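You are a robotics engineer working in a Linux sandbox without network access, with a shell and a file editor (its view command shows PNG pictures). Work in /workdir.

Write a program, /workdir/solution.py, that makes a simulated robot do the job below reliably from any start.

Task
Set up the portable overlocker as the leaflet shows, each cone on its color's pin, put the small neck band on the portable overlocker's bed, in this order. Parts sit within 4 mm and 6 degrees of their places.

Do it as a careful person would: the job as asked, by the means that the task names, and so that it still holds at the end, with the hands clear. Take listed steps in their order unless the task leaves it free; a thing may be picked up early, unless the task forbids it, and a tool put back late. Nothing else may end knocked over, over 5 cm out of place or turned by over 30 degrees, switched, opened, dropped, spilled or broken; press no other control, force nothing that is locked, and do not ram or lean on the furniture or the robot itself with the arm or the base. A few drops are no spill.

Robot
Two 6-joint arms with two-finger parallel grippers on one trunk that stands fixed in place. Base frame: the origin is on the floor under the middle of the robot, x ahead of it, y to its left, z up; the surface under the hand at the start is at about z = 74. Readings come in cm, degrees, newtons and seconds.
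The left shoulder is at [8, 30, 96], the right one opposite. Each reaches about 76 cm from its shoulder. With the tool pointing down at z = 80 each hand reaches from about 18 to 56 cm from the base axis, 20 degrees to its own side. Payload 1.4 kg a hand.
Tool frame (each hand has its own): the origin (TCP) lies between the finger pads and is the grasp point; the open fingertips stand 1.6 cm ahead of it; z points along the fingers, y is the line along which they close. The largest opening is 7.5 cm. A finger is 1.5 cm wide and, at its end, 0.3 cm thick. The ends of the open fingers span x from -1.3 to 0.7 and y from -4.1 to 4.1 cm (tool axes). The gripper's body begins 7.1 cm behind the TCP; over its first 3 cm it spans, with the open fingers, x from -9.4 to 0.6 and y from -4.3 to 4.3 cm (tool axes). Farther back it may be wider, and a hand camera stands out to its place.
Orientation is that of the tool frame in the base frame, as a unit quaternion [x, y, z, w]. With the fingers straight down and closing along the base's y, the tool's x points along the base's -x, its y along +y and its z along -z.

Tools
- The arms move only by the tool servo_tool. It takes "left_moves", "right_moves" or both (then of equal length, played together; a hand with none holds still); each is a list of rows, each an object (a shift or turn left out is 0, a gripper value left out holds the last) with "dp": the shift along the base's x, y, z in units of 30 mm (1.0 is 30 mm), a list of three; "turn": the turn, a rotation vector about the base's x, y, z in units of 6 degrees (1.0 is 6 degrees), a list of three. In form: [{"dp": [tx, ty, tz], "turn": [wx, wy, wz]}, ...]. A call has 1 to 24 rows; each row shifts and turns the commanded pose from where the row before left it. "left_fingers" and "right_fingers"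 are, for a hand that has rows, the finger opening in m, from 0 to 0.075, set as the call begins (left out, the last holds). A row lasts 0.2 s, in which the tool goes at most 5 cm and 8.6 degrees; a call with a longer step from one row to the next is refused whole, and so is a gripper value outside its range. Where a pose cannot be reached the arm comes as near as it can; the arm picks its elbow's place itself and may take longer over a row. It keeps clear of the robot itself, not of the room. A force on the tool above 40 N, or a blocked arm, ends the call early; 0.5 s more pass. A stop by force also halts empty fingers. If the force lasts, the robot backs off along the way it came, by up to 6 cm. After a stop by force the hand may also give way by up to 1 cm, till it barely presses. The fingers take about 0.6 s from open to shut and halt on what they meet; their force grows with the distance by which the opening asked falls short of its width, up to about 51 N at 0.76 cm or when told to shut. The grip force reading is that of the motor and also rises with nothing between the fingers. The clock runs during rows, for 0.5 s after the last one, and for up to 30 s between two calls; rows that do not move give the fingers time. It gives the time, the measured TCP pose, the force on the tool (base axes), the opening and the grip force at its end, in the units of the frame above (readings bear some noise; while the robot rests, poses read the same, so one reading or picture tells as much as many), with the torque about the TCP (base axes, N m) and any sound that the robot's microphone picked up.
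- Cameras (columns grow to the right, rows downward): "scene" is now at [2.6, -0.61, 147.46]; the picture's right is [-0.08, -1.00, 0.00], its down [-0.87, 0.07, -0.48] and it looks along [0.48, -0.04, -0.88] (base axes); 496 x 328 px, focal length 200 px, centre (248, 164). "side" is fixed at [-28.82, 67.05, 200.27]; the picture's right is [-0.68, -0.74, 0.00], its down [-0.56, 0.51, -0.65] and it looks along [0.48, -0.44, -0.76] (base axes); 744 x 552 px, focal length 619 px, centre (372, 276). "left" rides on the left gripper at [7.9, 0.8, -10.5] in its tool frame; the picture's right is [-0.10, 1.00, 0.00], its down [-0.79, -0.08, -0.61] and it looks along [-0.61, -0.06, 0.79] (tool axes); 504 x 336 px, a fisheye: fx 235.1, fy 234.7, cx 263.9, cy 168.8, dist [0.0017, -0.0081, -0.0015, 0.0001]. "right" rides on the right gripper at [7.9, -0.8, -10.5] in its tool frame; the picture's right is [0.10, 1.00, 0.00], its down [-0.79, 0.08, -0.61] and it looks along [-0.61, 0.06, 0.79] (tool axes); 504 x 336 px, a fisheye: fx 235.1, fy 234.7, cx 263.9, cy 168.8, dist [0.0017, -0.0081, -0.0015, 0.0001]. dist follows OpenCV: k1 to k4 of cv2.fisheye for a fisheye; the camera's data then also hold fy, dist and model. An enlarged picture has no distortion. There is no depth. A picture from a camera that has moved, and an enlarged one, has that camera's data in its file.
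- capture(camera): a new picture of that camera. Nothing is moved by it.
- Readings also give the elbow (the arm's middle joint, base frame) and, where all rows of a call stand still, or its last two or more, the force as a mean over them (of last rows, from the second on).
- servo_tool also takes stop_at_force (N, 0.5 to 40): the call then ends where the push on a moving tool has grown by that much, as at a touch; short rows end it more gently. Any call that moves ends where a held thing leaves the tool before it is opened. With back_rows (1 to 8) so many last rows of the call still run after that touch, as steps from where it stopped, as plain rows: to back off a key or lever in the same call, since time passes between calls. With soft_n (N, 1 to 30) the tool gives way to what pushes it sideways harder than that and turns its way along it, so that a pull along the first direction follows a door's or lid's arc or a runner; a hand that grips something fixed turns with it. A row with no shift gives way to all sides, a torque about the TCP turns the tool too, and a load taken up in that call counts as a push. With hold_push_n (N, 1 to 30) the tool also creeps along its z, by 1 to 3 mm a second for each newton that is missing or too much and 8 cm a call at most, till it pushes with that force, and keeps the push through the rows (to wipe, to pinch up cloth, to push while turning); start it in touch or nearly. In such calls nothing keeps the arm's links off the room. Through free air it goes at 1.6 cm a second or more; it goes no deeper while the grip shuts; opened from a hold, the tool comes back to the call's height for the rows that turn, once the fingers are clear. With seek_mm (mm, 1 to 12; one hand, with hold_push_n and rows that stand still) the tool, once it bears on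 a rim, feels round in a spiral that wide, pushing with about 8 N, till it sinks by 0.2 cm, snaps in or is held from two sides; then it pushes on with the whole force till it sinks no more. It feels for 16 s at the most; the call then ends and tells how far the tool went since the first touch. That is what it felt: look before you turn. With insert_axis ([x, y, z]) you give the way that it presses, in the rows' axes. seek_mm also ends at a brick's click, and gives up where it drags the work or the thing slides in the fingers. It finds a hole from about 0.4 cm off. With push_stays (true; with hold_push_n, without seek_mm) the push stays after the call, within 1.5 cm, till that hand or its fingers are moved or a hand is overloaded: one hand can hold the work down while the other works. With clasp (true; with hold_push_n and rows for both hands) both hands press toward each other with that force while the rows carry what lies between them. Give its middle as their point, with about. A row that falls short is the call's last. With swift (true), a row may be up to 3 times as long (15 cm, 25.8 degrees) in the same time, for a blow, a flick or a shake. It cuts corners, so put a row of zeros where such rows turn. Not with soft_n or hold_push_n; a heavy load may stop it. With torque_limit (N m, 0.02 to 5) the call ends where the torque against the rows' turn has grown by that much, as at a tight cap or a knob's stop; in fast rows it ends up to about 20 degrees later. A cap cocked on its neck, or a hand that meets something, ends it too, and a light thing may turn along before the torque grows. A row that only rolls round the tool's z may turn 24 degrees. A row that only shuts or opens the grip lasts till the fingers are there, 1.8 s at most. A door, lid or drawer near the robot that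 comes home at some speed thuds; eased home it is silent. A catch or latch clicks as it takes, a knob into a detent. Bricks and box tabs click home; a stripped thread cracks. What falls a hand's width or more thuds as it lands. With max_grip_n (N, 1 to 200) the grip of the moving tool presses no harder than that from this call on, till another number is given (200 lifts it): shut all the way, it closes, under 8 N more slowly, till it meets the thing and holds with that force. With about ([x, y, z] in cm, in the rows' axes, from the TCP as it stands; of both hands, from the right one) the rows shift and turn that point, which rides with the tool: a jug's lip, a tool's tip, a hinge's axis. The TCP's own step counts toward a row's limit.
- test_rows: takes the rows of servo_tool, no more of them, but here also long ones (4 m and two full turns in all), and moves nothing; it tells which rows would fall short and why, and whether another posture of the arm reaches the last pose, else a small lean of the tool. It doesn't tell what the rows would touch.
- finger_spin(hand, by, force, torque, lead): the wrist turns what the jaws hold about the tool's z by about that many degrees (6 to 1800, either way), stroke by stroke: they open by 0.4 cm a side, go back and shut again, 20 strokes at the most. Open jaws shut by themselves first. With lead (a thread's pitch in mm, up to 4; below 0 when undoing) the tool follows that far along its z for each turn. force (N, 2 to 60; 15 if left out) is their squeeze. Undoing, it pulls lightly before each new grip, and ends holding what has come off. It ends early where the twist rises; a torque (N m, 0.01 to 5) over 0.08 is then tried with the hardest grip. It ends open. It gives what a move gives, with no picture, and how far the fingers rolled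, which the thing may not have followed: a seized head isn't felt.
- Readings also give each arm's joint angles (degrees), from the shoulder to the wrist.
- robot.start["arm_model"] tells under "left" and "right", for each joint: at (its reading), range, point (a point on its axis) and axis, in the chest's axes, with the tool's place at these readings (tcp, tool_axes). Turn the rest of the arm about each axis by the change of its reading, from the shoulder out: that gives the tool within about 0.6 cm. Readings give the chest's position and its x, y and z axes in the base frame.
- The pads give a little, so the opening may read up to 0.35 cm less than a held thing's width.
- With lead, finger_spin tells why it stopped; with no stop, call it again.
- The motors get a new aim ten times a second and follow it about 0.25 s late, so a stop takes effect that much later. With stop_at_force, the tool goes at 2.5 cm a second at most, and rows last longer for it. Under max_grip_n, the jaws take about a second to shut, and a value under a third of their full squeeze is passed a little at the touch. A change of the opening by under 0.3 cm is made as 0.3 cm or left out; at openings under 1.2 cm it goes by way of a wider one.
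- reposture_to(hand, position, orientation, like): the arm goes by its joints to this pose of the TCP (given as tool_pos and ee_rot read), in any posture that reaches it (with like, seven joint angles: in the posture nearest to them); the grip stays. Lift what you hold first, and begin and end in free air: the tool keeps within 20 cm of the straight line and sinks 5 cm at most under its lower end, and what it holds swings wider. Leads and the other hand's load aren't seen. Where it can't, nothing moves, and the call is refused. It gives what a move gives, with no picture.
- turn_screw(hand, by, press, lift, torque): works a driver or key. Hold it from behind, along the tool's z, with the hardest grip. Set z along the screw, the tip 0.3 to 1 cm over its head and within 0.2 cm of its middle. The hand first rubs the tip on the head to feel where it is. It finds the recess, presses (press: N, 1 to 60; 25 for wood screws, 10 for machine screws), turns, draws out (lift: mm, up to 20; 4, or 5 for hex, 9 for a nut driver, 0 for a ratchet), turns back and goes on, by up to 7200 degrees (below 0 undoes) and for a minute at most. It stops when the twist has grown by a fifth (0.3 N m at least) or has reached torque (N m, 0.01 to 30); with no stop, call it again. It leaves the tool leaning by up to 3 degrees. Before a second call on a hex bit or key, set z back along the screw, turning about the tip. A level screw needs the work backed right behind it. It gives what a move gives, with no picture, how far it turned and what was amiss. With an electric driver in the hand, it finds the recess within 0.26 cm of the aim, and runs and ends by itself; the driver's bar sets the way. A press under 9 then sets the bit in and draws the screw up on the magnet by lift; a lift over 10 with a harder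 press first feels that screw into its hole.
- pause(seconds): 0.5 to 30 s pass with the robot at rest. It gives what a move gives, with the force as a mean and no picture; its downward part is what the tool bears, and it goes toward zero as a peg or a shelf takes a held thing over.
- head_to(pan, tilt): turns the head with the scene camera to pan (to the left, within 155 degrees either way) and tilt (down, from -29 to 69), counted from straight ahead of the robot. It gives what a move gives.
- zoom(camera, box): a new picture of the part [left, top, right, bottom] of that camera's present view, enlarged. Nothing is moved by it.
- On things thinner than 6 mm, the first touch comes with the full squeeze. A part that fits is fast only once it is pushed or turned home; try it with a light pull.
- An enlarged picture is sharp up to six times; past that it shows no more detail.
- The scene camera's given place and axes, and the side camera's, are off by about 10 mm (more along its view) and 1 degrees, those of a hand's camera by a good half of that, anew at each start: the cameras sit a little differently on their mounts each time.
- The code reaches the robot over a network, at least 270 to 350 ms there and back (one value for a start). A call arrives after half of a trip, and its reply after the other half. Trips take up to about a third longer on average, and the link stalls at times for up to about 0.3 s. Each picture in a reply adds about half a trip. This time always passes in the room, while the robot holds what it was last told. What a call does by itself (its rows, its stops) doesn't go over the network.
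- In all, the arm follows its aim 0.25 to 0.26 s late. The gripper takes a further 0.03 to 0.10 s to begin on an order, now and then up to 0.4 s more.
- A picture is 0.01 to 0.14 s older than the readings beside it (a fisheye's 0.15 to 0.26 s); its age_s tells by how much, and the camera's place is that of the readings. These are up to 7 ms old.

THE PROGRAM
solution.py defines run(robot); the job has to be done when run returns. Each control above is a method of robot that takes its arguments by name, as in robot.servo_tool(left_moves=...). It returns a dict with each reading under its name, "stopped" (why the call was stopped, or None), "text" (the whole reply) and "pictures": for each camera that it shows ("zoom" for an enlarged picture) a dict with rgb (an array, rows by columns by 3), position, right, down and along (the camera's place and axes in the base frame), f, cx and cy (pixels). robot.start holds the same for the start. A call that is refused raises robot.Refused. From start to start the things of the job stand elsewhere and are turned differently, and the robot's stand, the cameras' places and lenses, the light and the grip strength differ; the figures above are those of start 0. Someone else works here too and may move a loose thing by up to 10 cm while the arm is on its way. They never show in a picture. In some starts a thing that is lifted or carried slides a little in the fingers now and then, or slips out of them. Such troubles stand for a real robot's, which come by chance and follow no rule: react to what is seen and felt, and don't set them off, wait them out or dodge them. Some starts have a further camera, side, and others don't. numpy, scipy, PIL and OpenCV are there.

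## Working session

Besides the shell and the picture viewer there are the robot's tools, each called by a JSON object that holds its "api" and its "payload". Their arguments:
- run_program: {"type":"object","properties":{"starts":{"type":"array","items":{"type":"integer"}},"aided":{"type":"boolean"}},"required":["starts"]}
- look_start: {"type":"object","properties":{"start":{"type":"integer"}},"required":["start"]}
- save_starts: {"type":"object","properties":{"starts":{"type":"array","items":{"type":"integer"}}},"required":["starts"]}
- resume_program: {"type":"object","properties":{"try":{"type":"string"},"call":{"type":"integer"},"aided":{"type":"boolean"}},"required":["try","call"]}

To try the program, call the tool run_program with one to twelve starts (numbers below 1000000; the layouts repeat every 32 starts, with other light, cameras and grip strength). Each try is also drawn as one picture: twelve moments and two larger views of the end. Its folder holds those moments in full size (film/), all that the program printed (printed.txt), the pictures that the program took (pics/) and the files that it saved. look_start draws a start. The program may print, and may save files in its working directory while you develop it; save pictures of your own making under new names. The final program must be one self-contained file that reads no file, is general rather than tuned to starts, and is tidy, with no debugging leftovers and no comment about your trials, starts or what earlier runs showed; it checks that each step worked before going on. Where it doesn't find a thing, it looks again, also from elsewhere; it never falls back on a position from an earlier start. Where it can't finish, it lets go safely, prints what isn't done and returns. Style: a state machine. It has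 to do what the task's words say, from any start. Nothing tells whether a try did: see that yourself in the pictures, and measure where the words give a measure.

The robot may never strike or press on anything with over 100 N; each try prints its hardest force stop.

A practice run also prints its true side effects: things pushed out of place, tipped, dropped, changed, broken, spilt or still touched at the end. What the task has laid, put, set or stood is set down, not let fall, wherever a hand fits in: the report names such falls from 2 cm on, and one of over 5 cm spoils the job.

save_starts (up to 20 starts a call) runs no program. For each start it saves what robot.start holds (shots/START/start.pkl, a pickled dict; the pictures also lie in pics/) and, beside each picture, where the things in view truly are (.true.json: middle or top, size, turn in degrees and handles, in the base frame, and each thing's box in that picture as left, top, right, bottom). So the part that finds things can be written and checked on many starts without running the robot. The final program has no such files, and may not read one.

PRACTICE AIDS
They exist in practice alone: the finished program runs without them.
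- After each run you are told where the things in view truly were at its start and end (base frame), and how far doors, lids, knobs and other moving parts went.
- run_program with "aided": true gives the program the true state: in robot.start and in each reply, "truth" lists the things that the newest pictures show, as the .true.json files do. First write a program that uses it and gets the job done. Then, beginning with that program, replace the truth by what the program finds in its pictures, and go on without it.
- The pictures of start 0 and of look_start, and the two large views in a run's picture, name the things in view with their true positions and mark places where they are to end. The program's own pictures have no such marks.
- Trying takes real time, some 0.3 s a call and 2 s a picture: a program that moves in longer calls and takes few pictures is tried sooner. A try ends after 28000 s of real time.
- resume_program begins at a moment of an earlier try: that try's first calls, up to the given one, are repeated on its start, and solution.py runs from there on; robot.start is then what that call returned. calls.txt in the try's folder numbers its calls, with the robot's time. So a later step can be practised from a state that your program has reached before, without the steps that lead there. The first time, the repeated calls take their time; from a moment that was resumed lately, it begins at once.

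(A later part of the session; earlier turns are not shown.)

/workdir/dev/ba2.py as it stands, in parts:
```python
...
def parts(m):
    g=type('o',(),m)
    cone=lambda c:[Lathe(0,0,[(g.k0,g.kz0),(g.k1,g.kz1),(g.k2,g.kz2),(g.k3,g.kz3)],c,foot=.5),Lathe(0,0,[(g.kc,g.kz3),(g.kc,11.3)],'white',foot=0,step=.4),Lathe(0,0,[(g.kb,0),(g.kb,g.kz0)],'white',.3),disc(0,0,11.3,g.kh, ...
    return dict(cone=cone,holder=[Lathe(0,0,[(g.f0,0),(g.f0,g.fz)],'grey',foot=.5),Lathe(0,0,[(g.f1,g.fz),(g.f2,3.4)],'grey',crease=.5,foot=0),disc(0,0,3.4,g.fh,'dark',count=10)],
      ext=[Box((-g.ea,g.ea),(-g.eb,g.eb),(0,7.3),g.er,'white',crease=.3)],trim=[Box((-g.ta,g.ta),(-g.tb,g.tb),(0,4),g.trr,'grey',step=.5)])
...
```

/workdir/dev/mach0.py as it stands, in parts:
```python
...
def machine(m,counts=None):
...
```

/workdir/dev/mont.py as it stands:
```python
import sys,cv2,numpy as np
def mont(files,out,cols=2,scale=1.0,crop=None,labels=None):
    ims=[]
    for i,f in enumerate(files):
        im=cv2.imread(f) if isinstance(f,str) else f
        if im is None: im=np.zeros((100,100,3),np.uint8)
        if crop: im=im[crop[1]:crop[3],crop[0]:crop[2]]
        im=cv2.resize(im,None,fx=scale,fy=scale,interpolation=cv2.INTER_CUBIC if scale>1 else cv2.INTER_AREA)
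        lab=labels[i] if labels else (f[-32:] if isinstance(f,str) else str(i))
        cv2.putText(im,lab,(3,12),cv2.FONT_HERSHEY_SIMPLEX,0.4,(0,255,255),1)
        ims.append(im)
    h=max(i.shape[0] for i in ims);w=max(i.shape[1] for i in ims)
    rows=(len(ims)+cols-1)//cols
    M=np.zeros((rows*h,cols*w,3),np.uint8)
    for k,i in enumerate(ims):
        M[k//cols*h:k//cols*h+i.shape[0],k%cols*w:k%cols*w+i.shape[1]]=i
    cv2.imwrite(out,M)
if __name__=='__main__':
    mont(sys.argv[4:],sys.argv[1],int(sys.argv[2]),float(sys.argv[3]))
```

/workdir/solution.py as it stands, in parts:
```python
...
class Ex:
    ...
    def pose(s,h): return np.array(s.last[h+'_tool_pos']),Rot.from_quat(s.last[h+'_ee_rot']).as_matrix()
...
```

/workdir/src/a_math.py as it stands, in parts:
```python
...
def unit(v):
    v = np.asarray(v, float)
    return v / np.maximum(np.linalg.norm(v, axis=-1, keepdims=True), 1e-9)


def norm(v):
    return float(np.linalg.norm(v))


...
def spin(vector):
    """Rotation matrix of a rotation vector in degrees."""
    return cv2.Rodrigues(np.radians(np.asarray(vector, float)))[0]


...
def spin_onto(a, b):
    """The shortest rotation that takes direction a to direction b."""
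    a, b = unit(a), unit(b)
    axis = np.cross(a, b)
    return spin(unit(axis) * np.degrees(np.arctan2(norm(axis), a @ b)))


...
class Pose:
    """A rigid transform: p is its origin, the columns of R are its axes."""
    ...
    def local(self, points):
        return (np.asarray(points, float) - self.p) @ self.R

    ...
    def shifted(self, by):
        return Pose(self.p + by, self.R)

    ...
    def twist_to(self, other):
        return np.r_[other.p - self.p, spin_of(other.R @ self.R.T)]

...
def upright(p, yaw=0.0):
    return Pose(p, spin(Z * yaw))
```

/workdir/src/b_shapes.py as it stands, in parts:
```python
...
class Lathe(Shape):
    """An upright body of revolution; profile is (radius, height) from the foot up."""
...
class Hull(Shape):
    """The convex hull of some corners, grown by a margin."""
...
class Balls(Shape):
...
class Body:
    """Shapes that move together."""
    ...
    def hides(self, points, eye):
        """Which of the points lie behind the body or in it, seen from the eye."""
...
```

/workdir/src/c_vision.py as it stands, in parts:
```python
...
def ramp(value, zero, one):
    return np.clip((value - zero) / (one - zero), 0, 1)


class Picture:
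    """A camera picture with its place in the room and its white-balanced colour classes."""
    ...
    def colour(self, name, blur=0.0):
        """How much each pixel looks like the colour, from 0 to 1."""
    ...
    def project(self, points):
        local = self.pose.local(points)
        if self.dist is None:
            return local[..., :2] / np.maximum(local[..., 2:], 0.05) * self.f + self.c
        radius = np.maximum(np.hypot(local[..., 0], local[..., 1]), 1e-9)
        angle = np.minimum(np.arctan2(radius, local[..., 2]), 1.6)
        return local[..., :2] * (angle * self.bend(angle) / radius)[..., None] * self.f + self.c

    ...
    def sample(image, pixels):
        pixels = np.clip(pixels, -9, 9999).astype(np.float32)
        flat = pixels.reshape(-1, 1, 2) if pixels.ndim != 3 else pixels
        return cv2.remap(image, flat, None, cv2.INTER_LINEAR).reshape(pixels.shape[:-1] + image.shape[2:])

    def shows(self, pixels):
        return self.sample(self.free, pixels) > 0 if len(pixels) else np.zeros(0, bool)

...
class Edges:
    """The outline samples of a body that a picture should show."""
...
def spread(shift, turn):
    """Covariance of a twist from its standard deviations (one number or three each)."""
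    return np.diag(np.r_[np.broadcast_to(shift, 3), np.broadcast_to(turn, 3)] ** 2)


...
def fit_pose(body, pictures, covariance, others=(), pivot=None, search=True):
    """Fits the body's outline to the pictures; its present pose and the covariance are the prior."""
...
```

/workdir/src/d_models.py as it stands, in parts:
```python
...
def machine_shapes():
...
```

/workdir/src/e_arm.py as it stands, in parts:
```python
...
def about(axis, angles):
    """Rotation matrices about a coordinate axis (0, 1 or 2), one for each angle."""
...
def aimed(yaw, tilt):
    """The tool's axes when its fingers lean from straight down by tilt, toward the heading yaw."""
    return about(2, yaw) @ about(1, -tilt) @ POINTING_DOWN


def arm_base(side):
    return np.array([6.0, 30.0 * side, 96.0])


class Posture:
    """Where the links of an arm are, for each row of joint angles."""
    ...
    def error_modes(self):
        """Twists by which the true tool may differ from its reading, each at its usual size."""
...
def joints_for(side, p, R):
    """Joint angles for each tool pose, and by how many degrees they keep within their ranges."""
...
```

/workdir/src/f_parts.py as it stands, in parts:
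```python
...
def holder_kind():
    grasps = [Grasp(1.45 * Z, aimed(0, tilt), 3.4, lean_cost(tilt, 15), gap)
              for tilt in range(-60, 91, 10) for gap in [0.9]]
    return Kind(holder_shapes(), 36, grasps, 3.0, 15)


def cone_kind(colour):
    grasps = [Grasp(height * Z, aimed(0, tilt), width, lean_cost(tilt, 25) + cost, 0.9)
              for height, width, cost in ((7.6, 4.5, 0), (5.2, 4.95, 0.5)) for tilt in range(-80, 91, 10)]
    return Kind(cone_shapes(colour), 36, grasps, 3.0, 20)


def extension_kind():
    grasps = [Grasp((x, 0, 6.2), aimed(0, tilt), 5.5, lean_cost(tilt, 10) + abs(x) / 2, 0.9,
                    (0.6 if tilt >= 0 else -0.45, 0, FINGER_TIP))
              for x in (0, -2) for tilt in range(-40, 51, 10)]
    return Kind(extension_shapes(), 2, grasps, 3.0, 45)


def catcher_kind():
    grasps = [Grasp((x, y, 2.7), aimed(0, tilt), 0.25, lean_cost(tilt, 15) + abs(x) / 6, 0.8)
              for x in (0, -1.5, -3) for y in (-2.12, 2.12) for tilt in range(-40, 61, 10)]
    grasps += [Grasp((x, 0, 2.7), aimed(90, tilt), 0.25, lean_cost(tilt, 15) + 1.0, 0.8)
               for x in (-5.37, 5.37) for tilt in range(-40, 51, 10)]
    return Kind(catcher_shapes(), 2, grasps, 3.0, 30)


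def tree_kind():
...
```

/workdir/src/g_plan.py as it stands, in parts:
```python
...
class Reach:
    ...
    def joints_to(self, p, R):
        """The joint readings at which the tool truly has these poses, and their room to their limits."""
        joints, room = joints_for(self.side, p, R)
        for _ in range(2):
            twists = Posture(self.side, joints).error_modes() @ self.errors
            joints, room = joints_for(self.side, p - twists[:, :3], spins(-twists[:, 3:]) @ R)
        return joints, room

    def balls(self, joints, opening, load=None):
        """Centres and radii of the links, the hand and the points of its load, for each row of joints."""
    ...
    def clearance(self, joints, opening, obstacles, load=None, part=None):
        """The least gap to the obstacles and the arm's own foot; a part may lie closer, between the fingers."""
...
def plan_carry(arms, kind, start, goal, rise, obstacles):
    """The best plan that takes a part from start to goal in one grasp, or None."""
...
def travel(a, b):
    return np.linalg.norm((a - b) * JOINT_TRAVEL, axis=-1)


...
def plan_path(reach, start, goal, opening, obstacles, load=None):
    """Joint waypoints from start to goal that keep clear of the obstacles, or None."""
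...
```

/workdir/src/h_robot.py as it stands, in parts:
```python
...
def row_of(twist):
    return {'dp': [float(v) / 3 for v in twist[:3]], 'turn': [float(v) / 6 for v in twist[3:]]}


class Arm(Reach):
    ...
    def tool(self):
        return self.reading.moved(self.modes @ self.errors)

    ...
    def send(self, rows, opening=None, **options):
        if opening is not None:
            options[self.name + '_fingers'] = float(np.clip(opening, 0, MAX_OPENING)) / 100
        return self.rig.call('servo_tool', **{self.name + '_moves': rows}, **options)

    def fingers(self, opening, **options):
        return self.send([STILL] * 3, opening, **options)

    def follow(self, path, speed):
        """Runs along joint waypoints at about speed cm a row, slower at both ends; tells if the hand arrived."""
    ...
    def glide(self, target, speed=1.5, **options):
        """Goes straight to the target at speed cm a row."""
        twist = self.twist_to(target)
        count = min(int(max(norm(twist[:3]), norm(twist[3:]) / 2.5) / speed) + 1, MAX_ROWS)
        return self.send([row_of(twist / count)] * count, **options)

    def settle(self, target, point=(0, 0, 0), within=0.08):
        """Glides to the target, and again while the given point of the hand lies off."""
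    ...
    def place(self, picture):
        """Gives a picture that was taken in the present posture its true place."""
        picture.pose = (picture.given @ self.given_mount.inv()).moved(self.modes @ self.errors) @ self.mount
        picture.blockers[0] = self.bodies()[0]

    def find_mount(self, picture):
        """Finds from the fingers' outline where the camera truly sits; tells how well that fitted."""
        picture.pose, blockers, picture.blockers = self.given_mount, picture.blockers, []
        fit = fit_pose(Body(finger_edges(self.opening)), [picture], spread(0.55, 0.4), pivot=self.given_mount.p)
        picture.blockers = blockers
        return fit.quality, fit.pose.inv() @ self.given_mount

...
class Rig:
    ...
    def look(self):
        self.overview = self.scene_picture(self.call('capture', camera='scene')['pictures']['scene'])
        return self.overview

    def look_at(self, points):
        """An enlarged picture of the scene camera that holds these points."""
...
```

```bash
cd /workdir && cat > dev/build.py <<'E'
import glob,sys
s=''.join(open(f).read() for f in sorted(glob.glob('/workdir/src/[a-z]_*.py')))
for f in sys.argv[1:]: s+='\n\n'+open('/workdir/dev/'+f+'.py').read()
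open('/workdir/solution.py','w').write(s); compile(s,'solution.py','exec'); print(s.count('\n'),'lines')
E
cat > src/i_bench.py <<'E'


# --------------------------------------------------------------------------- the bench and the skills

TABLE_TOP = 74.0


class Setback(Exception):
    """A step did not work as planned."""


class Part:
    def __init__(self, name, kind, pose):
        self.name, self.kind, self.pose, self.seat = name, kind, pose, None

    @property
    def body(self):
        return self.kind.body.at(self.pose)

    @property
    def middle(self):
        return self.pose(self.kind.middle)


def turned(covariance, R):
    """A twist covariance that is given in the axes R, in outer axes."""
    both = np.kron(np.eye(2), R)
    return both @ covariance @ both.T


class Bench:
    """What is known of the table and all on it, and the arms' skills."""

    def __init__(self, robot):
        self.rig = Rig(robot)
        self.machine, self.parts, self.clutter = None, [], []
        self.room = Body([Box((0, 130), (-130, 130), (60, TABLE_TOP)), Box((-9, 15.5), (-45, 45), (60, 84)),
                          Lathe(-5.5, 0, [(4.5, 80), (4.5, 160)])])
        self.generator = np.random.default_rng(0)

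    def things(self, without=None):
        """All bodies on the table but for the machine and one part."""
        return [part.body for part in self.parts if part is not without] + self.clutter

    def scenery(self, without=None):
        return [self.room, *([self.machine] if self.machine else []), *self.things(without)]

    def obstacles(self, arm, without=None):
        other = self.rig.other(arm)
        centres, radii = other.balls(other.joints, other.opening)
        chosen = radii > 0.35
        return self.scenery(without) + [Body([Balls(centres[0, chosen], radii[chosen] + 1.0)])]

    def travel_to(self, arm, joints, held=None, speed=3.2):
        """Takes the arm round all obstacles to a posture."""
        load = arm.tool.local(held.pose(held.kind.skin)) if held else None
        grip = arm.tool.inv() @ held.pose if held else None
        path = plan_path(arm, arm.joints, joints, arm.opening, self.obstacles(arm, held), load)
        if path is None:
            raise Setback('no free way for the %s arm' % arm.name)
        arrived = arm.follow(path, speed)
        if held:
            held.pose = arm.tool @ grip
        if not arrived:
            raise Setback('the %s arm did not arrive' % arm.name)

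    def go(self, arm, tool, held=None, speed=3.2):
        joints, room = arm.joints_to(tool.p[None], tool.R[None])
        if room[0] < 0:
            raise Setback('out of reach of the %s arm' % arm.name)
        self.travel_to(arm, joints[0], held, speed)

    def viewpoint(self, arm, points, distances, margin=3.0, taste=None, without=None):
        """A posture from which the arm's camera sees the points from such a distance, or None."""
        draw, count = self.generator, 1500
        R = about(2, draw.uniform(-130, 130, count)) @ about(1, -draw.uniform(0, 75, count)) @ POINTING_DOWN
        R = R @ about(2, draw.normal(0, 20, count))
        eyes = points.mean(0) - draw.uniform(*distances, (count, 1)) * (R @ arm.mount.R @ unit([0, -0.33, 1]))
        joints, room = arm.joints_to(eyes - R @ arm.mount.p, R)
        eyes, joints = eyes[room > 10], joints[room > 10]
        costs = travel(joints, arm.joints) / 60 + (joints[:, 4] / 80) ** 2 + (taste(joints, eyes) if taste else 0)
        best, obstacles = (np.inf, None), self.obstacles(arm)
        order = np.argsort(costs)[:250]
        if len(order):
            order = order[arm.clearance(joints[order], arm.opening, obstacles) >= min(margin, FAR) - 0.01]
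        blockers = self.obstacles(arm, without)[1:]
        for k in order[:60]:
            if costs[k] < best[0]:
                hidden = np.any([body.hides(points, eyes[k]) for body in blockers], axis=0).mean()
                if hidden < 0.7 and costs[k] + 5 * hidden < best[0]:
                    best = costs[k] + 5 * hidden, joints[k]
        return best[1]

    def hand_look(self, arm):
        """A picture of the hand's camera, placed by the machine in it as far as that shows."""
        picture = arm.picture()
        arm.learn(picture, self.machine, self.things())
        return picture

    def calibrate(self, arm):
        """Finds the camera's mount, then the arm's errors, from a few views of the machine."""
        marks = self.machine.pose([(x, 0, PLATE_TOP + 1) for x in (-12.2, -5.2, 5.2)] + [(-7, y, BED_TOP + 1) for y in (-10, -22)])

        def novelty(joints, eyes):
            modes = Posture(arm.side, joints).error_modes()
            return -0.5 * np.log(np.einsum('nij,jk,nik->n', modes, arm.doubt, modes)) + 3 * ramp(eyes[:, 2], 112, 100)

        mounts = []
        for view in range(8):
            joints = self.viewpoint(arm, marks, (30, 44), taste=novelty)
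            if joints is None:
                continue
            self.travel_to(arm, joints)
            picture = arm.picture()
            if view < 3:
                mounts.append(arm.find_mount(picture))
                arm.mount = max(mounts, key=lambda m: m[0])[1]
                arm.place(picture)
            if arm.learn(picture, self.machine, self.things()).quality > 0.5 and view >= 3:
                return
        raise Setback('the %s camera does not find the machine' % arm.name)

    def refit(self, part, pictures, covariance, search=False):
        """Fits a part to the pictures; tells how well its outline agreed."""
        if part.kind.round:
            flat = turned(np.diag([1, 1, 1, 1, 1, 0.01]), part.pose.R)
            covariance = flat @ covariance @ flat
        fit = fit_pose(part.body, pictures, covariance, [self.machine, *self.things(part)], part.middle, search)
        if fit.quality > 0.35:
            part.pose = fit.pose
        return fit.quality

    def take(self, part, carry):
        """Grasps a part by sight and lifts it; returns its pose in the tool's frame."""
        arm, site, grasp = carry.arm, carry.pick, carry.grasp
        hold = part.pose.inv() @ site.tool
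        arm.fingers(grasp.opening, max_grip_n=200)
        self.go(arm, site.tool.shifted(site.way))
        for share, doubt in ((0.35, spread((0.5, 0.5, 0.25), 2)), (0.0, spread(0.15, 1))):
            if self.refit(part, [self.hand_look(arm)], doubt, search=share > 0) < 0.35:
                raise Setback('the %s is not where it was' % part.name)
            if not arm.settle((part.pose @ hold).shifted(share * site.way), within=0.12):
                raise Setback('the hand did not get to the %s' % part.name)
        arm.fingers(0, max_grip_n=part.kind.squeeze)
        if abs(arm.opening - grasp.width) > 0.7:
            raise Setback('the grasp missed the %s' % part.name)
        grip = arm.tool.inv() @ part.pose
        grip.p[1] += hold.inv().p[1] - grip.p[1]
        arm.glide(arm.tool.shifted(part.kind.lift * Z), 0.8)
        part.pose = arm.tool @ grip
        return self.see_held(arm, part, search=True)

    def see_held(self, arm, part, search=False, more=()):
        """Finds by sight how the part lies in the hand."""
        grip = arm.tool.inv() @ part.pose
        picture = self.hand_look(arm)
        part.pose = arm.tool @ grip
        doubt = turned(spread((0.25, 0.1, 0.25), (1.5, 3, 1.5)), arm.tool.R)
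        if self.refit(part, [picture, *more], doubt, search) < 0.35:
            raise Setback('the %s is not in the hand as it was' % part.name)
        return arm.tool.inv() @ part.pose

    @staticmethod
    def tool_for(part, grip, goal, near):
        """The tool pose, close to near in its turn, that puts the held part at the goal."""
        now = near.R @ grip.R
        if part.kind.round:
            R = spin_onto(now[:, 2], goal.R[:, 2]) @ now
        else:
            R = max(goal.R @ part.kind.symmetries, key=lambda option: np.trace(option.T @ now))
        return Pose(goal.p, R) @ grip.inv()

    def line_up(self, arm, part, goal, within=0.04, more=None):
        """Brings the held part to the goal by sight; returns its pose in the tool's frame."""
        for _ in range(4):
            grip = self.see_held(arm, part, more=more() if more else ())
            target = self.tool_for(part, grip, goal, arm.tool)
            miss = part.pose.twist_to(target @ grip)
            if norm(miss[:2]) < within and abs(miss[2]) < 0.2 and norm(miss[3:]) < 1.0:
                break
            arm.settle(target, grip.p, within)
            part.pose = arm.tool @ grip
        return grip
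E
cat > dev/dbg.py <<'E'
import pickle,time,traceback
np.set_printoptions(suppress=True,precision=2,linewidth=200)
T0=time.time(); DBG={'n':0,'truth':None,'calls':0}
def say(*a): print(f'[{DBG["calls"]}|{DBG.get("clock",0):.0f}]',*a,flush=True)
_call=Rig.call
def call(self,control,**kw):
    r=_call(self,control,**kw); DBG['calls']+=1; DBG['clock']=r.get('clock',DBG.get('clock',0))
    if r.get('truth') and r.get('pictures'): DBG['truth']=r['truth']
    if r.get('stopped'): say('STOPPED',r['stopped'])
    DBG['last']=r
    return r
Rig.call=call
def overlay(pic,bodies,tag,others=(),scale=2):
    im=cv2.resize((255*(pic.rgb[...,::-1]/255.)**.75).astype(np.uint8),None,fx=scale,fy=scale,interpolation=cv2.INTER_CUBIC)
    for b in bodies:
        e=Edges(pic,b,[o for o in bodies if o is not b]+list(others),b.pose.p)
        for u,w in zip(e.pixels,e.crease):
            cv2.circle(im,tuple(np.round(((u+.5)*scale-.5)*8).astype(int)),6,(255,255,0) if w else (255,0,255),-1,cv2.LINE_AA,3)
    cv2.imwrite(f'o{DBG["calls"]:04d}_{tag}.jpg',im,[1,88])
def true_pose(t,kinds):
    k=kinds[t['name']]; R=spin(Z*(t['yaw']+(90 if t['name']=='bed extension' else 0)))
    return Pose(np.array(t['centre'])-R@k.middle,R)
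def true_machine():
    for t in DBG['truth'] or []:
        if 'top' in t: DBG['M']=upright(t['top'],t['yaw'])@Pose((11,17,-9.5))
    return DBG.get('M')
def versus(bench,part):
    M=true_machine()
    if M is None: return ''
    mine=bench.machine.pose.local(part.middle); C=[t for t in DBG['truth'] if t['name'].split()[-1]==part.name.split()[-1] and 'centre' in t]
    if not C: return 'untold'
    t=min(C,key=lambda t:norm(M.local(t['centre'])-mine))
    return f"err {mine-M.local(t['centre'])} tilt {part.pose.tilt:.1f}/{t.get('tilt')} yaw {part.pose.yaw:.1f}/{t.get('yaw')}"
_refit=Bench.refit
def refit(self,part,pictures,cov,search=False):
    b=part.pose; q=_refit(self,part,pictures,cov,search)
    say(f'refit {part.name} q{q:.2f} at',self.machine.pose.local(part.pose.p),'d',b.twist_to(part.pose),versus(self,part))
    for i,p in enumerate(pictures): overlay(p,[part.body,self.machine],part.name.split()[-1]+str(i),self.things(part))
    return q
Bench.refit=refit
_learn=Arm.learn
def learn(self,pic,lm,others):
    b=self.tool; f=_learn(self,pic,lm,others); d=b.twist_to(self.tool)
    if f.quality<.5 or norm(d[:3])>.25 or norm(d[3:])>.5: say(f'learn {self.name} q{f.quality:.2f} n{f.agreed:.0f}',d)
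    return f
Arm.learn=learn
_fm=Arm.find_mount
def fm(self,pic):
    q,m=_fm(self,pic); say(f'mount {self.name} q{q:.2f}',self.given_mount.twist_to(m)); return q,m
Arm.find_mount=fm
E
cat > dev/aid.py <<'E'
def aided_setup(robot):
    b=Bench(robot); rig=b.rig; T=robot.start['truth']; DBG['truth']=T
    K={'cone holder':holder_kind(),'thread cone':cone_kind('red'),'bed extension':extension_kind(),'trim catcher':catcher_kind(),'thread tree':tree_kind()}
    off=np.round((np.array([t for t in T if 'band' in t['name']][0]['centre'])-[31.5,-29.3,74.2])/5)*5
    b.clutter=[Body([Hull([(x,y,z) for y in(-4,-46) for x,z in((67,74),(80,101),(85,74))]),Box((-50,120),(-90,-66),(0,200)),Box((46,62),(42.5,57),(74,83),3),Box((45.5,60),(-62,-48),(74,84),3)],Pose(off))]
    for arm in rig.arms:
        arm.fingers(3.0); out=unit((arm.tool.p-arm_base(arm.side))*[1,1,0])
        arm.glide(Pose((arm_base(arm.side)+24*out)*[1,1,0]+91*Z,arm.tool.R),2.5)
        arm.glide(arm.tool.shifted(9*Z),2.5)
    b.machine=Body(machine_shapes(),true_machine())
    b.park={}
    for arm in rig.arms:
        az=arm.side*(70 if arm.side>0 or off[1]<10 else 0)
        b.park[arm.name]=np.array([az,-35,75,88-6,0,0.]); b.park[arm.name]=joints_for(arm.side,arm_base(arm.side)*[1,1,0]+spin(Z*az)@[19,0,101],aimed(az,10))[0][0]
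        b.travel_to(arm,b.park[arm.name]); arm.fingers(5.0)
    rig.look(); T=DBG['truth']
    M=b.machine.pose; pics=[rig.look_at(M([(-18,-34,0),(-18,6,0),(18,6,0),(18,-34,0),(16,-20,26)])),rig.look_at(M([(-17,5,0),(-17,-28,0),(3,-28,10)])),rig.look_at(M([(-8,5,0),(17,5,0),(17,-25,12)]))]
    f=fit_pose(b.machine,pics,spread(1.5,1.5),pivot=M((0,-12,5))); f=fit_pose(b.machine.at(f.pose),pics,spread(.5,.7),pivot=M((0,-12,5)),search=False)
    rig.correction=M@f.pose.inv(); say('scene',f.quality,M.twist_to(f.pose))
    full=rig.look()
    for t in T:
        if t['name'] in K:
            k,n=K[t['name']],t['name']
            if n=='thread cone':
                u=full.project(np.array([t['centre']])); c=max(CONE_COLOURS,key=lambda c:Picture.sample(full.colour(c,1),u)[0]); k,n=cone_kind(c),c+' cone'
            b.parts.append(Part(n,k,true_pose(t,K)))
            if n=='thread tree': b.clutter.append(Body([Box((-2,2),(-2,2),(0,3.2))],b.parts[-1].pose))
    return b
def named(b,n): return [p for p in b.parts if n in p.name]
def state(arm,tag=''):
    r=DBG['last']; say(tag,'tool',arm.tool.p,'read',arm.reading.p,'F',arm.force,'open',arm.opening,r.get(arm.name+'_grasp_force'))
LOG=[]
def keep(pic,tag,b):
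    d=list(DBG['last']['pictures'].values())[0]; LOG.append((tag,d,pic.pose.p,pic.pose.R,b.machine.pose.p,b.machine.pose.R,[(p.name,p.pose.p,p.pose.R) for p in b.parts])); pickle.dump(LOG,open('views.pkl','wb'))
def closeup(b,arm,points,dist,tag,taste=None,without=None):
    j=b.viewpoint(arm,np.array(points,float),dist,taste=taste,without=without)
    if j is None: say('no view',tag); return
    b.travel_to(arm,j); p=b.hand_look(arm); keep(p,tag,b); overlay(p,[b.machine]+[q.body for q in b.parts],tag); return p
def toward(point,direction,w=4): return lambda j,e: w*(1-unit(e-point)@unit(direction))
E
cat > dev/x3.py <<'E'
def run(robot):
    b=aided_setup(robot); L,R=b.rig.arms; M=b.machine.pose
    for arm in (L,R):
        b.calibrate(arm); b.travel_to(arm,b.park[arm.name])
    ext,cat,tree=named(b,'ext')[0],named(b,'catcher')[0],named(b,'tree')[0]
    g=M@upright((-13.15,-17,2.2),90)
    c=plan_carry([R],ext.kind,ext.pose,g.shifted(1.4*Z),2.5,b.scenery(ext))
    grip=b.take(ext,c); state(R,'taken')
    b.go(R,Pose(M((-12,-12,34)),aimed(60,30)),ext); b.see_held(R,ext)
    # underside
    T=Pose(M((-10,-14,40)),aimed(75,95)); b.go(R,T,ext); b.see_held(R,ext)
    try: closeup(b,L,[ext.pose((x,0,-.5)) for x in(-6,6)],(18,26),'under',toward(ext.pose.p,-ext.pose.R[:,2],8))
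    except Setback as e: say(e)
    b.travel_to(L,b.park['left']); grip=b.see_held(R,ext)
    b.go(R,b.tool_for(ext,grip,g.shifted(4*Z),c.place.tool),ext)
    b.line_up(R,ext,g.shifted(4*Z)); grip=b.line_up(R,ext,g.shifted(1.9*Z))
    for k in range(6):
        r=R.send([row_of([0,0,-.25,0,0,0]),STILL,STILL]); state(R,f'down{k}')
    print(r['text'])
    ext.pose=R.tool@grip; b.see_held(R,ext)
    r=R.fingers(6.3); print(r['text']); ext.pose=Pose(g.p,ext.pose.R); b.refit(ext,[b.hand_look(R)],spread(.5,2),True)
    R.glide(R.tool.shifted(4*Z)); b.refit(ext,[b.hand_look(R)],spread(.5,2),True)
    for d in([-1,-.3,1],[0,-1,1.2],[-1,-1,.8]):
        P=M([(5,-30,3),(14,-30,3)]); closeup(b,R,P,(16,24),'tray',toward(P.mean(0),d))
    for d in([-1,0,1],[-.3,.3,1],[-1,.6,.7]): closeup(b,R,[cat.pose((x,0,4.5)) for x in(-4,4)],(16,22),'cat',toward(cat.middle,d))
    for z,d in((5,[-1,.3,.7]),(15,[-1,.5,.3]),(24,[-1,.7,.2])): closeup(b,R,[tree.pose((-1,0,z))],(18,24),'tree',toward(tree.pose((0,0,z)),d))
    say('time',time.time()-T0)
E
python dev/build.py dbg aid x3
```

```text
1530 lines
```

{"api": "run_program", "payload": {"starts": [0], "aided": true}}

```text
start 0: the program ran to its end; ended at 192 s after 115 calls; force stops 0; side effects: none; picture: runs/006_start0/film.png
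truly, at the start (base frame, cm): cone holder middle [27.5, 32.8, 76.5], turned 90.0 degrees; thread cone middle [51.5, 24.0, 80.4], turned 90.0 degrees; cone holder middle [27.5, 24.2, 76.5], turned 90.0 degrees; thread cone middle [42.5, 33.0, 80.4], turned 90.0 degrees; cone holder middle [25.2, 41.8, 75.7], turned 60.0 degrees; thread cone middle [56.0, 32.2, 80.4], turned -167.0 degrees; cone holder middle [34.5, 24.2, 76.5], turned 90.0 degrees; thread cone middle [42.5, 24.0, 80.4], turned 90.0 degrees; thread tree middle [52.1, -41.1, 89.0], turned 4.0 degrees; bed extension middle [51.0, -26.2, 78.4], turned -86.0 degrees; trim catcher middle [51.6, -34.4, 76.8], turned 4.0 degrees; small neck band middle [31.5, -29.3, 74.2], its own corners [[28.0, -37.2, 74.1], [34.6, -37.3, 74.1], [34.9, -37.2, 74.2], [28.3, -37.2, 74.3]], 55% lying open; portable overlocker's bed top [31.7, -3.3, 83.5], turned 0.0 degrees; cone board middle [40.0, 28.5, 75.1], turned -90.0 degrees; fittings board middle [51.5, -33.4, 76.0], turned -86.0 degrees; grey cardigan middle [54.5, 50.9, 76.8], its own corners (two of the hem, then the upper outer ends) [[55.3, 58.3, 74.3], [61.5, 43.0, 74.3], [54.4, 45.4, 74.5], [48.8, 51.1, 74.2]], the middle of its top edge [60.3, 53.6, 74.2], 16% lying open
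truly, at the end (base frame, cm): cone holder middle [27.5, 32.8, 76.5], turned 90.0 degrees; thread cone middle [51.5, 24.0, 80.4], turned 90.0 degrees; cone holder middle [27.5, 24.2, 76.5], turned 90.0 degrees; thread cone middle [42.5, 33.0, 80.4], turned 90.0 degrees; cone holder middle [25.2, 41.8, 75.7], turned 60.0 degrees; thread cone middle [56.0, 32.2, 80.4], turned -167.0 degrees; cone holder middle [34.5, 24.2, 76.5], turned 90.0 degrees; thread cone middle [42.5, 24.0, 80.4], turned 90.0 degrees; thread tree middle [52.1, -41.1, 89.0], turned 4.0 degrees; bed extension middle [29.7, -3.2, 79.8], turned 0.0 degrees; trim catcher middle [51.6, -34.4, 76.8], turned 4.0 degrees; small neck band middle [31.5, -29.3, 74.2], its own corners [[28.0, -37.2, 74.1], [34.6, -37.3, 74.1], [34.9, -37.2, 74.2], [28.3, -37.2, 74.3]], 55% lying open; portable overlocker's bed top [31.7, -3.3, 83.5], turned 0.0 degrees; fittings board middle [51.5, -33.4, 76.0], turned -86.0 degrees; orange shorts middle [52.5, -54.5, 78.2], its own corners (two of the hem, then the upper outer ends) [[47.7, -51.7, 74.1], [51.1, -60.1, 74.1], [56.3, -56.9, 74.4], [56.2, -52.0, 74.1]], the middle of its top edge [59.9, -52.5, 74.2], 19% lying open; overlocker leaflet middle [79.8, -24.5, 87.3], turned -89.0 degrees
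44.6
[92|157] down5 tool [29.47 -3.71 85.06] read [29.53 -4.57 84.92] F [-2.9 -2.3 22. ] open 5.46 44.8
clock: 156.8
left_tool_pos: [12.36, 47.81, 101.01]
left_ee_rot: [-0.573, 0.815, 0.048, 0.073]
left_force: [0.1, -0.3, -0.2]
left_mean force: [0.4, 0.29, -0.09]
left_wrist_torque: [0.05, 0.0, -0.02]
left_opening: 5.04
left_grasp_force: 0.1
left_joint angles: [-70.6, -17.3, 0.0, 111.4, 75.8, 89.6, -0.4]
left_elbow: [4.11, 24.5, 121.19]
right_tool_pos: [29.53, -4.57, 84.92]
right_ee_rot: [-0.671, 0.726, 0.123, 0.086]
right_force: [-2.9, -2.3, 22.0]
right_mean force: [-3.15, -2.61, 22.27]
right_wrist_torque: [0.02, -0.72, -0.05]
right_opening: 5.46
right_grasp_force: 44.8
right_joint angles: [45.2, 20.0, 0.0, 110.8, 38.6, 76.4, -39.0]
right_elbow: [13.81, -22.2, 120.8]
right joints allow a turn about the tool's z of: [160.0, -80.0]
chest position: [-0.03, 0.0, 96.0]
chest axes: [[1.0, 0.0, 0.0004], [0.0, 1.0, 0.0001], [-0.0004, -0.0001, 1.0]]
head pan, tilt: [-4.8, 61.4]
[93|157] refit bed extension q0.90 at [-13.17 -16.99   3.63] d [ 0.01 -0.01 -0.03 -0.02  0.18  0.03] err [ 0.04  0.22 -0.02] tilt 0.2/0 yaw 90.1/0.0
clock: 158.9
left_tool_pos: [12.36, 47.81, 101.01]
left_ee_rot: [-0.573, 0.815, 0.048, 0.073]
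left_force: [-0.6, 0.2, 1.0]
left_mean force: [0.22, 0.05, -0.06]
left_wrist_torque: [0.02, -0.01, -0.01]
left_opening: 5.04
left_grasp_force: 0.1
left_joint angles: [-70.6, -17.3, 0.0, 111.4, 75.8, 89.6, -0.4]
left_elbow: [4.11, 24.5, 121.19]
right_tool_pos: [29.23, -4.61, 84.96]
right_ee_rot: [-0.67, 0.726, 0.128, 0.082]
right_force: [-4.8, -3.1, 24.2]
right_mean force: [-4.89, -2.67, 23.5]
right_wrist_torque: [0.03, -0.82, -0.05]
right_opening: 6.2
right_grasp_force: 0.1
right_joint angles: [45.2, 19.9, 0.0, 110.9, 39.0, 75.8, -38.9]
right_elbow: [13.71, -22.21, 120.79]
right joints allow a turn about the tool's z of: [160.0, -80.0]
chest position: [-0.03, 0.0, 96.0]
chest axes: [[1.0, 0.0, 0.0004], [0.0, 1.0, 0.0001], [-0.0004, -0.0001, 1.0]]
head pan, tilt: [-4.8, 61.4]
[95|159] refit bed extension q0.97 at [-13.09 -16.71   2.14] d [ 0.06  0.29 -0.06 -0.07  0.16 -0.28] err [-0.06  0.2  -0.11] tilt 0.4/0 yaw 89.8/0.0
[97|161] refit bed extension q0.96 at [-13.17 -16.56   2.1 ] d [-0.08  0.15 -0.05 -0.4   0.09  0.13] err [-0.14  0.38 -0.05] tilt 0.7/0 yaw 90.0/0.0
[101|173] learn right q0.42 n16 [0. 0. 0. 0. 0. 0.]
[105|179] learn right q0.35 n14 [0. 0. 0. 0. 0. 0.]
[115|191] learn right q0.00 n0 [0. 0. 0. 0. 0. 0.]
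[115|191] time 109.35322093963623
```

```bash
cd /workdir/runs/006_start0 && grep '^\[' printed.txt | head -50; ls *.jpg; python ../../dev/mont.py ../../tmp/m1.png 3 0.65 o*under* o*tray* o*_cat* o*tree*
```

```text
[14|21] scene 0.8791659862252407 [-1.38 -0.91 -0.6  -0.36  0.66  0.23]
[17|28] mount left q0.99 [ 0.95 -0.41 -0.95  0.13  0.3  -0.08]
[17|28] learn left q0.87 n407 [-0.03 -0.08  0.61  0.41 -3.03  1.1 ]
[19|31] mount left q1.00 [ 0.94 -0.39 -0.95  0.18  0.37 -0.  ]
[19|31] learn left q0.86 n417 [-0.22 -0.25 -0.03 -0.52 -0.09 -0.08]
[21|34] mount left q0.93 [ 0.97 -0.42 -0.96  0.08  0.26 -0.08]
[27|52] mount right q0.85 [ 0.26 -0.45 -0.82 -0.04  0.13  0.25]
[27|52] learn right q0.79 n245 [-0.18  0.77  0.53  1.31 -3.81  3.86]
[29|58] mount right q1.00 [ 0.25 -0.49 -0.88 -0.06  0.17  0.12]
[31|62] mount right q0.95 [ 0.26 -0.49 -0.86 -0.09  0.13  0.13]
[37|79] refit bed extension q0.85 at [  8.3  -39.75   0.6 ] d [ 0.    0.15 -0.15 -0.51  0.89  0.61] err [ 0.06  0.18 -0.15] tilt 1.0/0 yaw 4.6/-86.0
[39|81] refit bed extension q0.76 at [  8.37 -39.71   0.74] d [ 0.07  0.04  0.15  0.07 -0.27 -0.1 ] err [ 0.11  0.22 -0.01] tilt 0.8/0 yaw 4.5/-86.0
[43|86] refit bed extension q0.78 at [  8.58 -39.7    3.6 ] d [ 0.15 -0.    0.26  0.18 -0.9  -0.17] err [0.17 0.32 0.15] tilt 0.3/0 yaw 4.5/-86.0
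[43|86] taken tool [ 51.28 -25.92  85.07] read [ 51.12 -26.15  84.6 ] F [ 0.1  0.3 -4.4] open 5.46 None
[45|94] refit bed extension q0.87 at [-11.33 -10.82  26.88] d [ 0.06  0.07 -0.1   0.08 -0.06  0.13] err [-0.05 -0.03  0.07] tilt 10.8/11 yaw 60.0/-30.0
[47|98] learn right q0.00 n0 [0. 0. 0. 0. 0. 0.]
[47|98] refit bed extension q0.94 at [-7.86 -6.87 37.52] d [ 0.02  0.01  0.04 -0.09  0.23  0.  ] err [0.13 0.03 0.19] tilt 74.6/74 yaw 71.7/-15.0
[53|114] learn right q0.00 n0 [0. 0. 0. 0. 0. 0.]
[53|114] refit bed extension q0.98 at [-7.86 -6.89 37.51] d [ 0.   -0.02 -0.01 -0.07  0.   -0.08] err [0.13 0.12 0.19] tilt 74.5/74 yaw 71.7/-15.0
[55|119] refit bed extension q0.89 at [-13.14 -16.98   6.81] d [-0.02  0.06  0.02  0.3  -0.22  0.19] err [-0.02  0.02 -0.04] tilt 1.7/2 yaw 91.0/1.0
[59|122] refit bed extension q0.91 at [-13.2  -16.77   6.1 ] d [ 0.01  0.18 -0.04 -0.18  0.19 -0.08] err [ 0.02  0.25 -0.05] tilt 0.4/0 yaw 89.6/0.0
[63|126] refit bed extension q0.90 at [-13.22 -16.97   6.22] d [ 0.01 -0.04  0.01 -0.07  0.15  0.01] err [-0.03  0.22 -0.03] tilt 0.1/0 yaw 89.9/0.0
[67|130] refit bed extension q0.89 at [-13.24 -17.23   6.05] d [-0.01 -0.03 -0.03 -0.04 -0.17 -0.1 ] err [-0.03  0.18  0.  ] tilt 0.3/0 yaw 89.9/0.0
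[71|133] refit bed extension q0.92 at [-13.19 -17.1    6.14] d [ 0.01  0.05  0.    0.09  0.06 -0.01] err [-0.08  0.31 -0.01] tilt 0.2/0 yaw 89.9/0.0
[75|137] refit bed extension q0.95 at [-13.25 -17.02   4.  ] d [ 0.01 -0.03  0.   -0.12 -0.1   0.04] err [-0.05  0.27 -0.05] tilt 0.1/0 yaw 89.9/0.0
[79|141] refit bed extension q0.93 at [-13.26 -17.1    4.  ] d [ 0.   -0.01  0.05 -0.02 -0.23 -0.04] err [-0.07  0.21 -0.05] tilt 0.2/0 yaw 90.2/0.0
[83|144] refit bed extension q0.93 at [-13.22 -17.04   4.02] d [-0.01  0.04 -0.02  0.05 -0.14  0.02] err [-0.03  0.25 -0.03] tilt 0.2/0 yaw 89.9/0.0
[87|150] down0 tool [29.45 -3.76 85.54] read [29.53 -4.62 85.4 ] F [0.1 0.5 0.3] open 5.46 44.3
[88|151] down1 tool [29.46 -3.7  85.28] read [29.53 -4.56 85.14] F [ 0.  -1.1  2.4] open 5.46 44.3
[89|152] down2 tool [29.44 -3.63 85.2 ] read [29.51 -4.49 85.06] F [-0.1  0.7  8. ] open 5.46 44.3
[90|154] down3 tool [29.45 -3.66 85.16] read [29.52 -4.52 85.02] F [ 0.2 -0.8 10.6] open 5.46 44.4
[91|155] down4 tool [29.43 -3.67 85.11] read [29.5  -4.53 84.97] F [-3.5 -1.6 16.2] open 5.46 44.6
[92|157] down5 tool [29.47 -3.71 85.06] read [29.53 -4.57 84.92] F [-2.9 -2.3 22. ] open 5.46 44.8
[93|157] refit bed extension q0.90 at [-13.17 -16.99   3.63] d [ 0.01 -0.01 -0.03 -0.02  0.18  0.03] err [ 0.04  0.22 -0.02] tilt 0.2/0 yaw 90.1/0.0
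[95|159] refit bed extension q0.97 at [-13.09 -16.71   2.14] d [ 0.06  0.29 -0.06 -0.07  0.16 -0.28] err [-0.06  0.2  -0.11] tilt 0.4/0 yaw 89.8/0.0
[97|161] refit bed extension q0.96 at [-13.17 -16.56   2.1 ] d [-0.08  0.15 -0.05 -0.4   0.09  0.13] err [-0.14  0.38 -0.05] tilt 0.7/0 yaw 90.0/0.0
[101|173] learn right q0.42 n16 [0. 0. 0. 0. 0. 0.]
[105|179] learn right q0.35 n14 [0. 0. 0. 0. 0. 0.]
[115|191] learn right q0.00 n0 [0. 0. 0. 0. 0. 0.]
[115|191] time 109.35322093963623
o0037_extension0.jpg
o0039_extension0.jpg
o0043_extension0.jpg
o0045_extension0.jpg
o0047_extension0.jpg
o0050_under.jpg
o0053_extension0.jpg
o0055_extension0.jpg
o0059_extension0.jpg
o0063_extension0.jpg
o0067_extension0.jpg
o0071_extension0.jpg
o0075_extension0.jpg
o0079_extension0.jpg
o0083_extension0.jpg
o0093_extension0.jpg
o0095_extension0.jpg
o0097_extension0.jpg
o0099_tray.jpg
o0101_tray.jpg
o0103_tray.jpg
o0105_cat.jpg
o0107_cat.jpg
o0109_cat.jpg
o0111_tree.jpg
o0113_tree.jpg
o0115_tree.jpg
```

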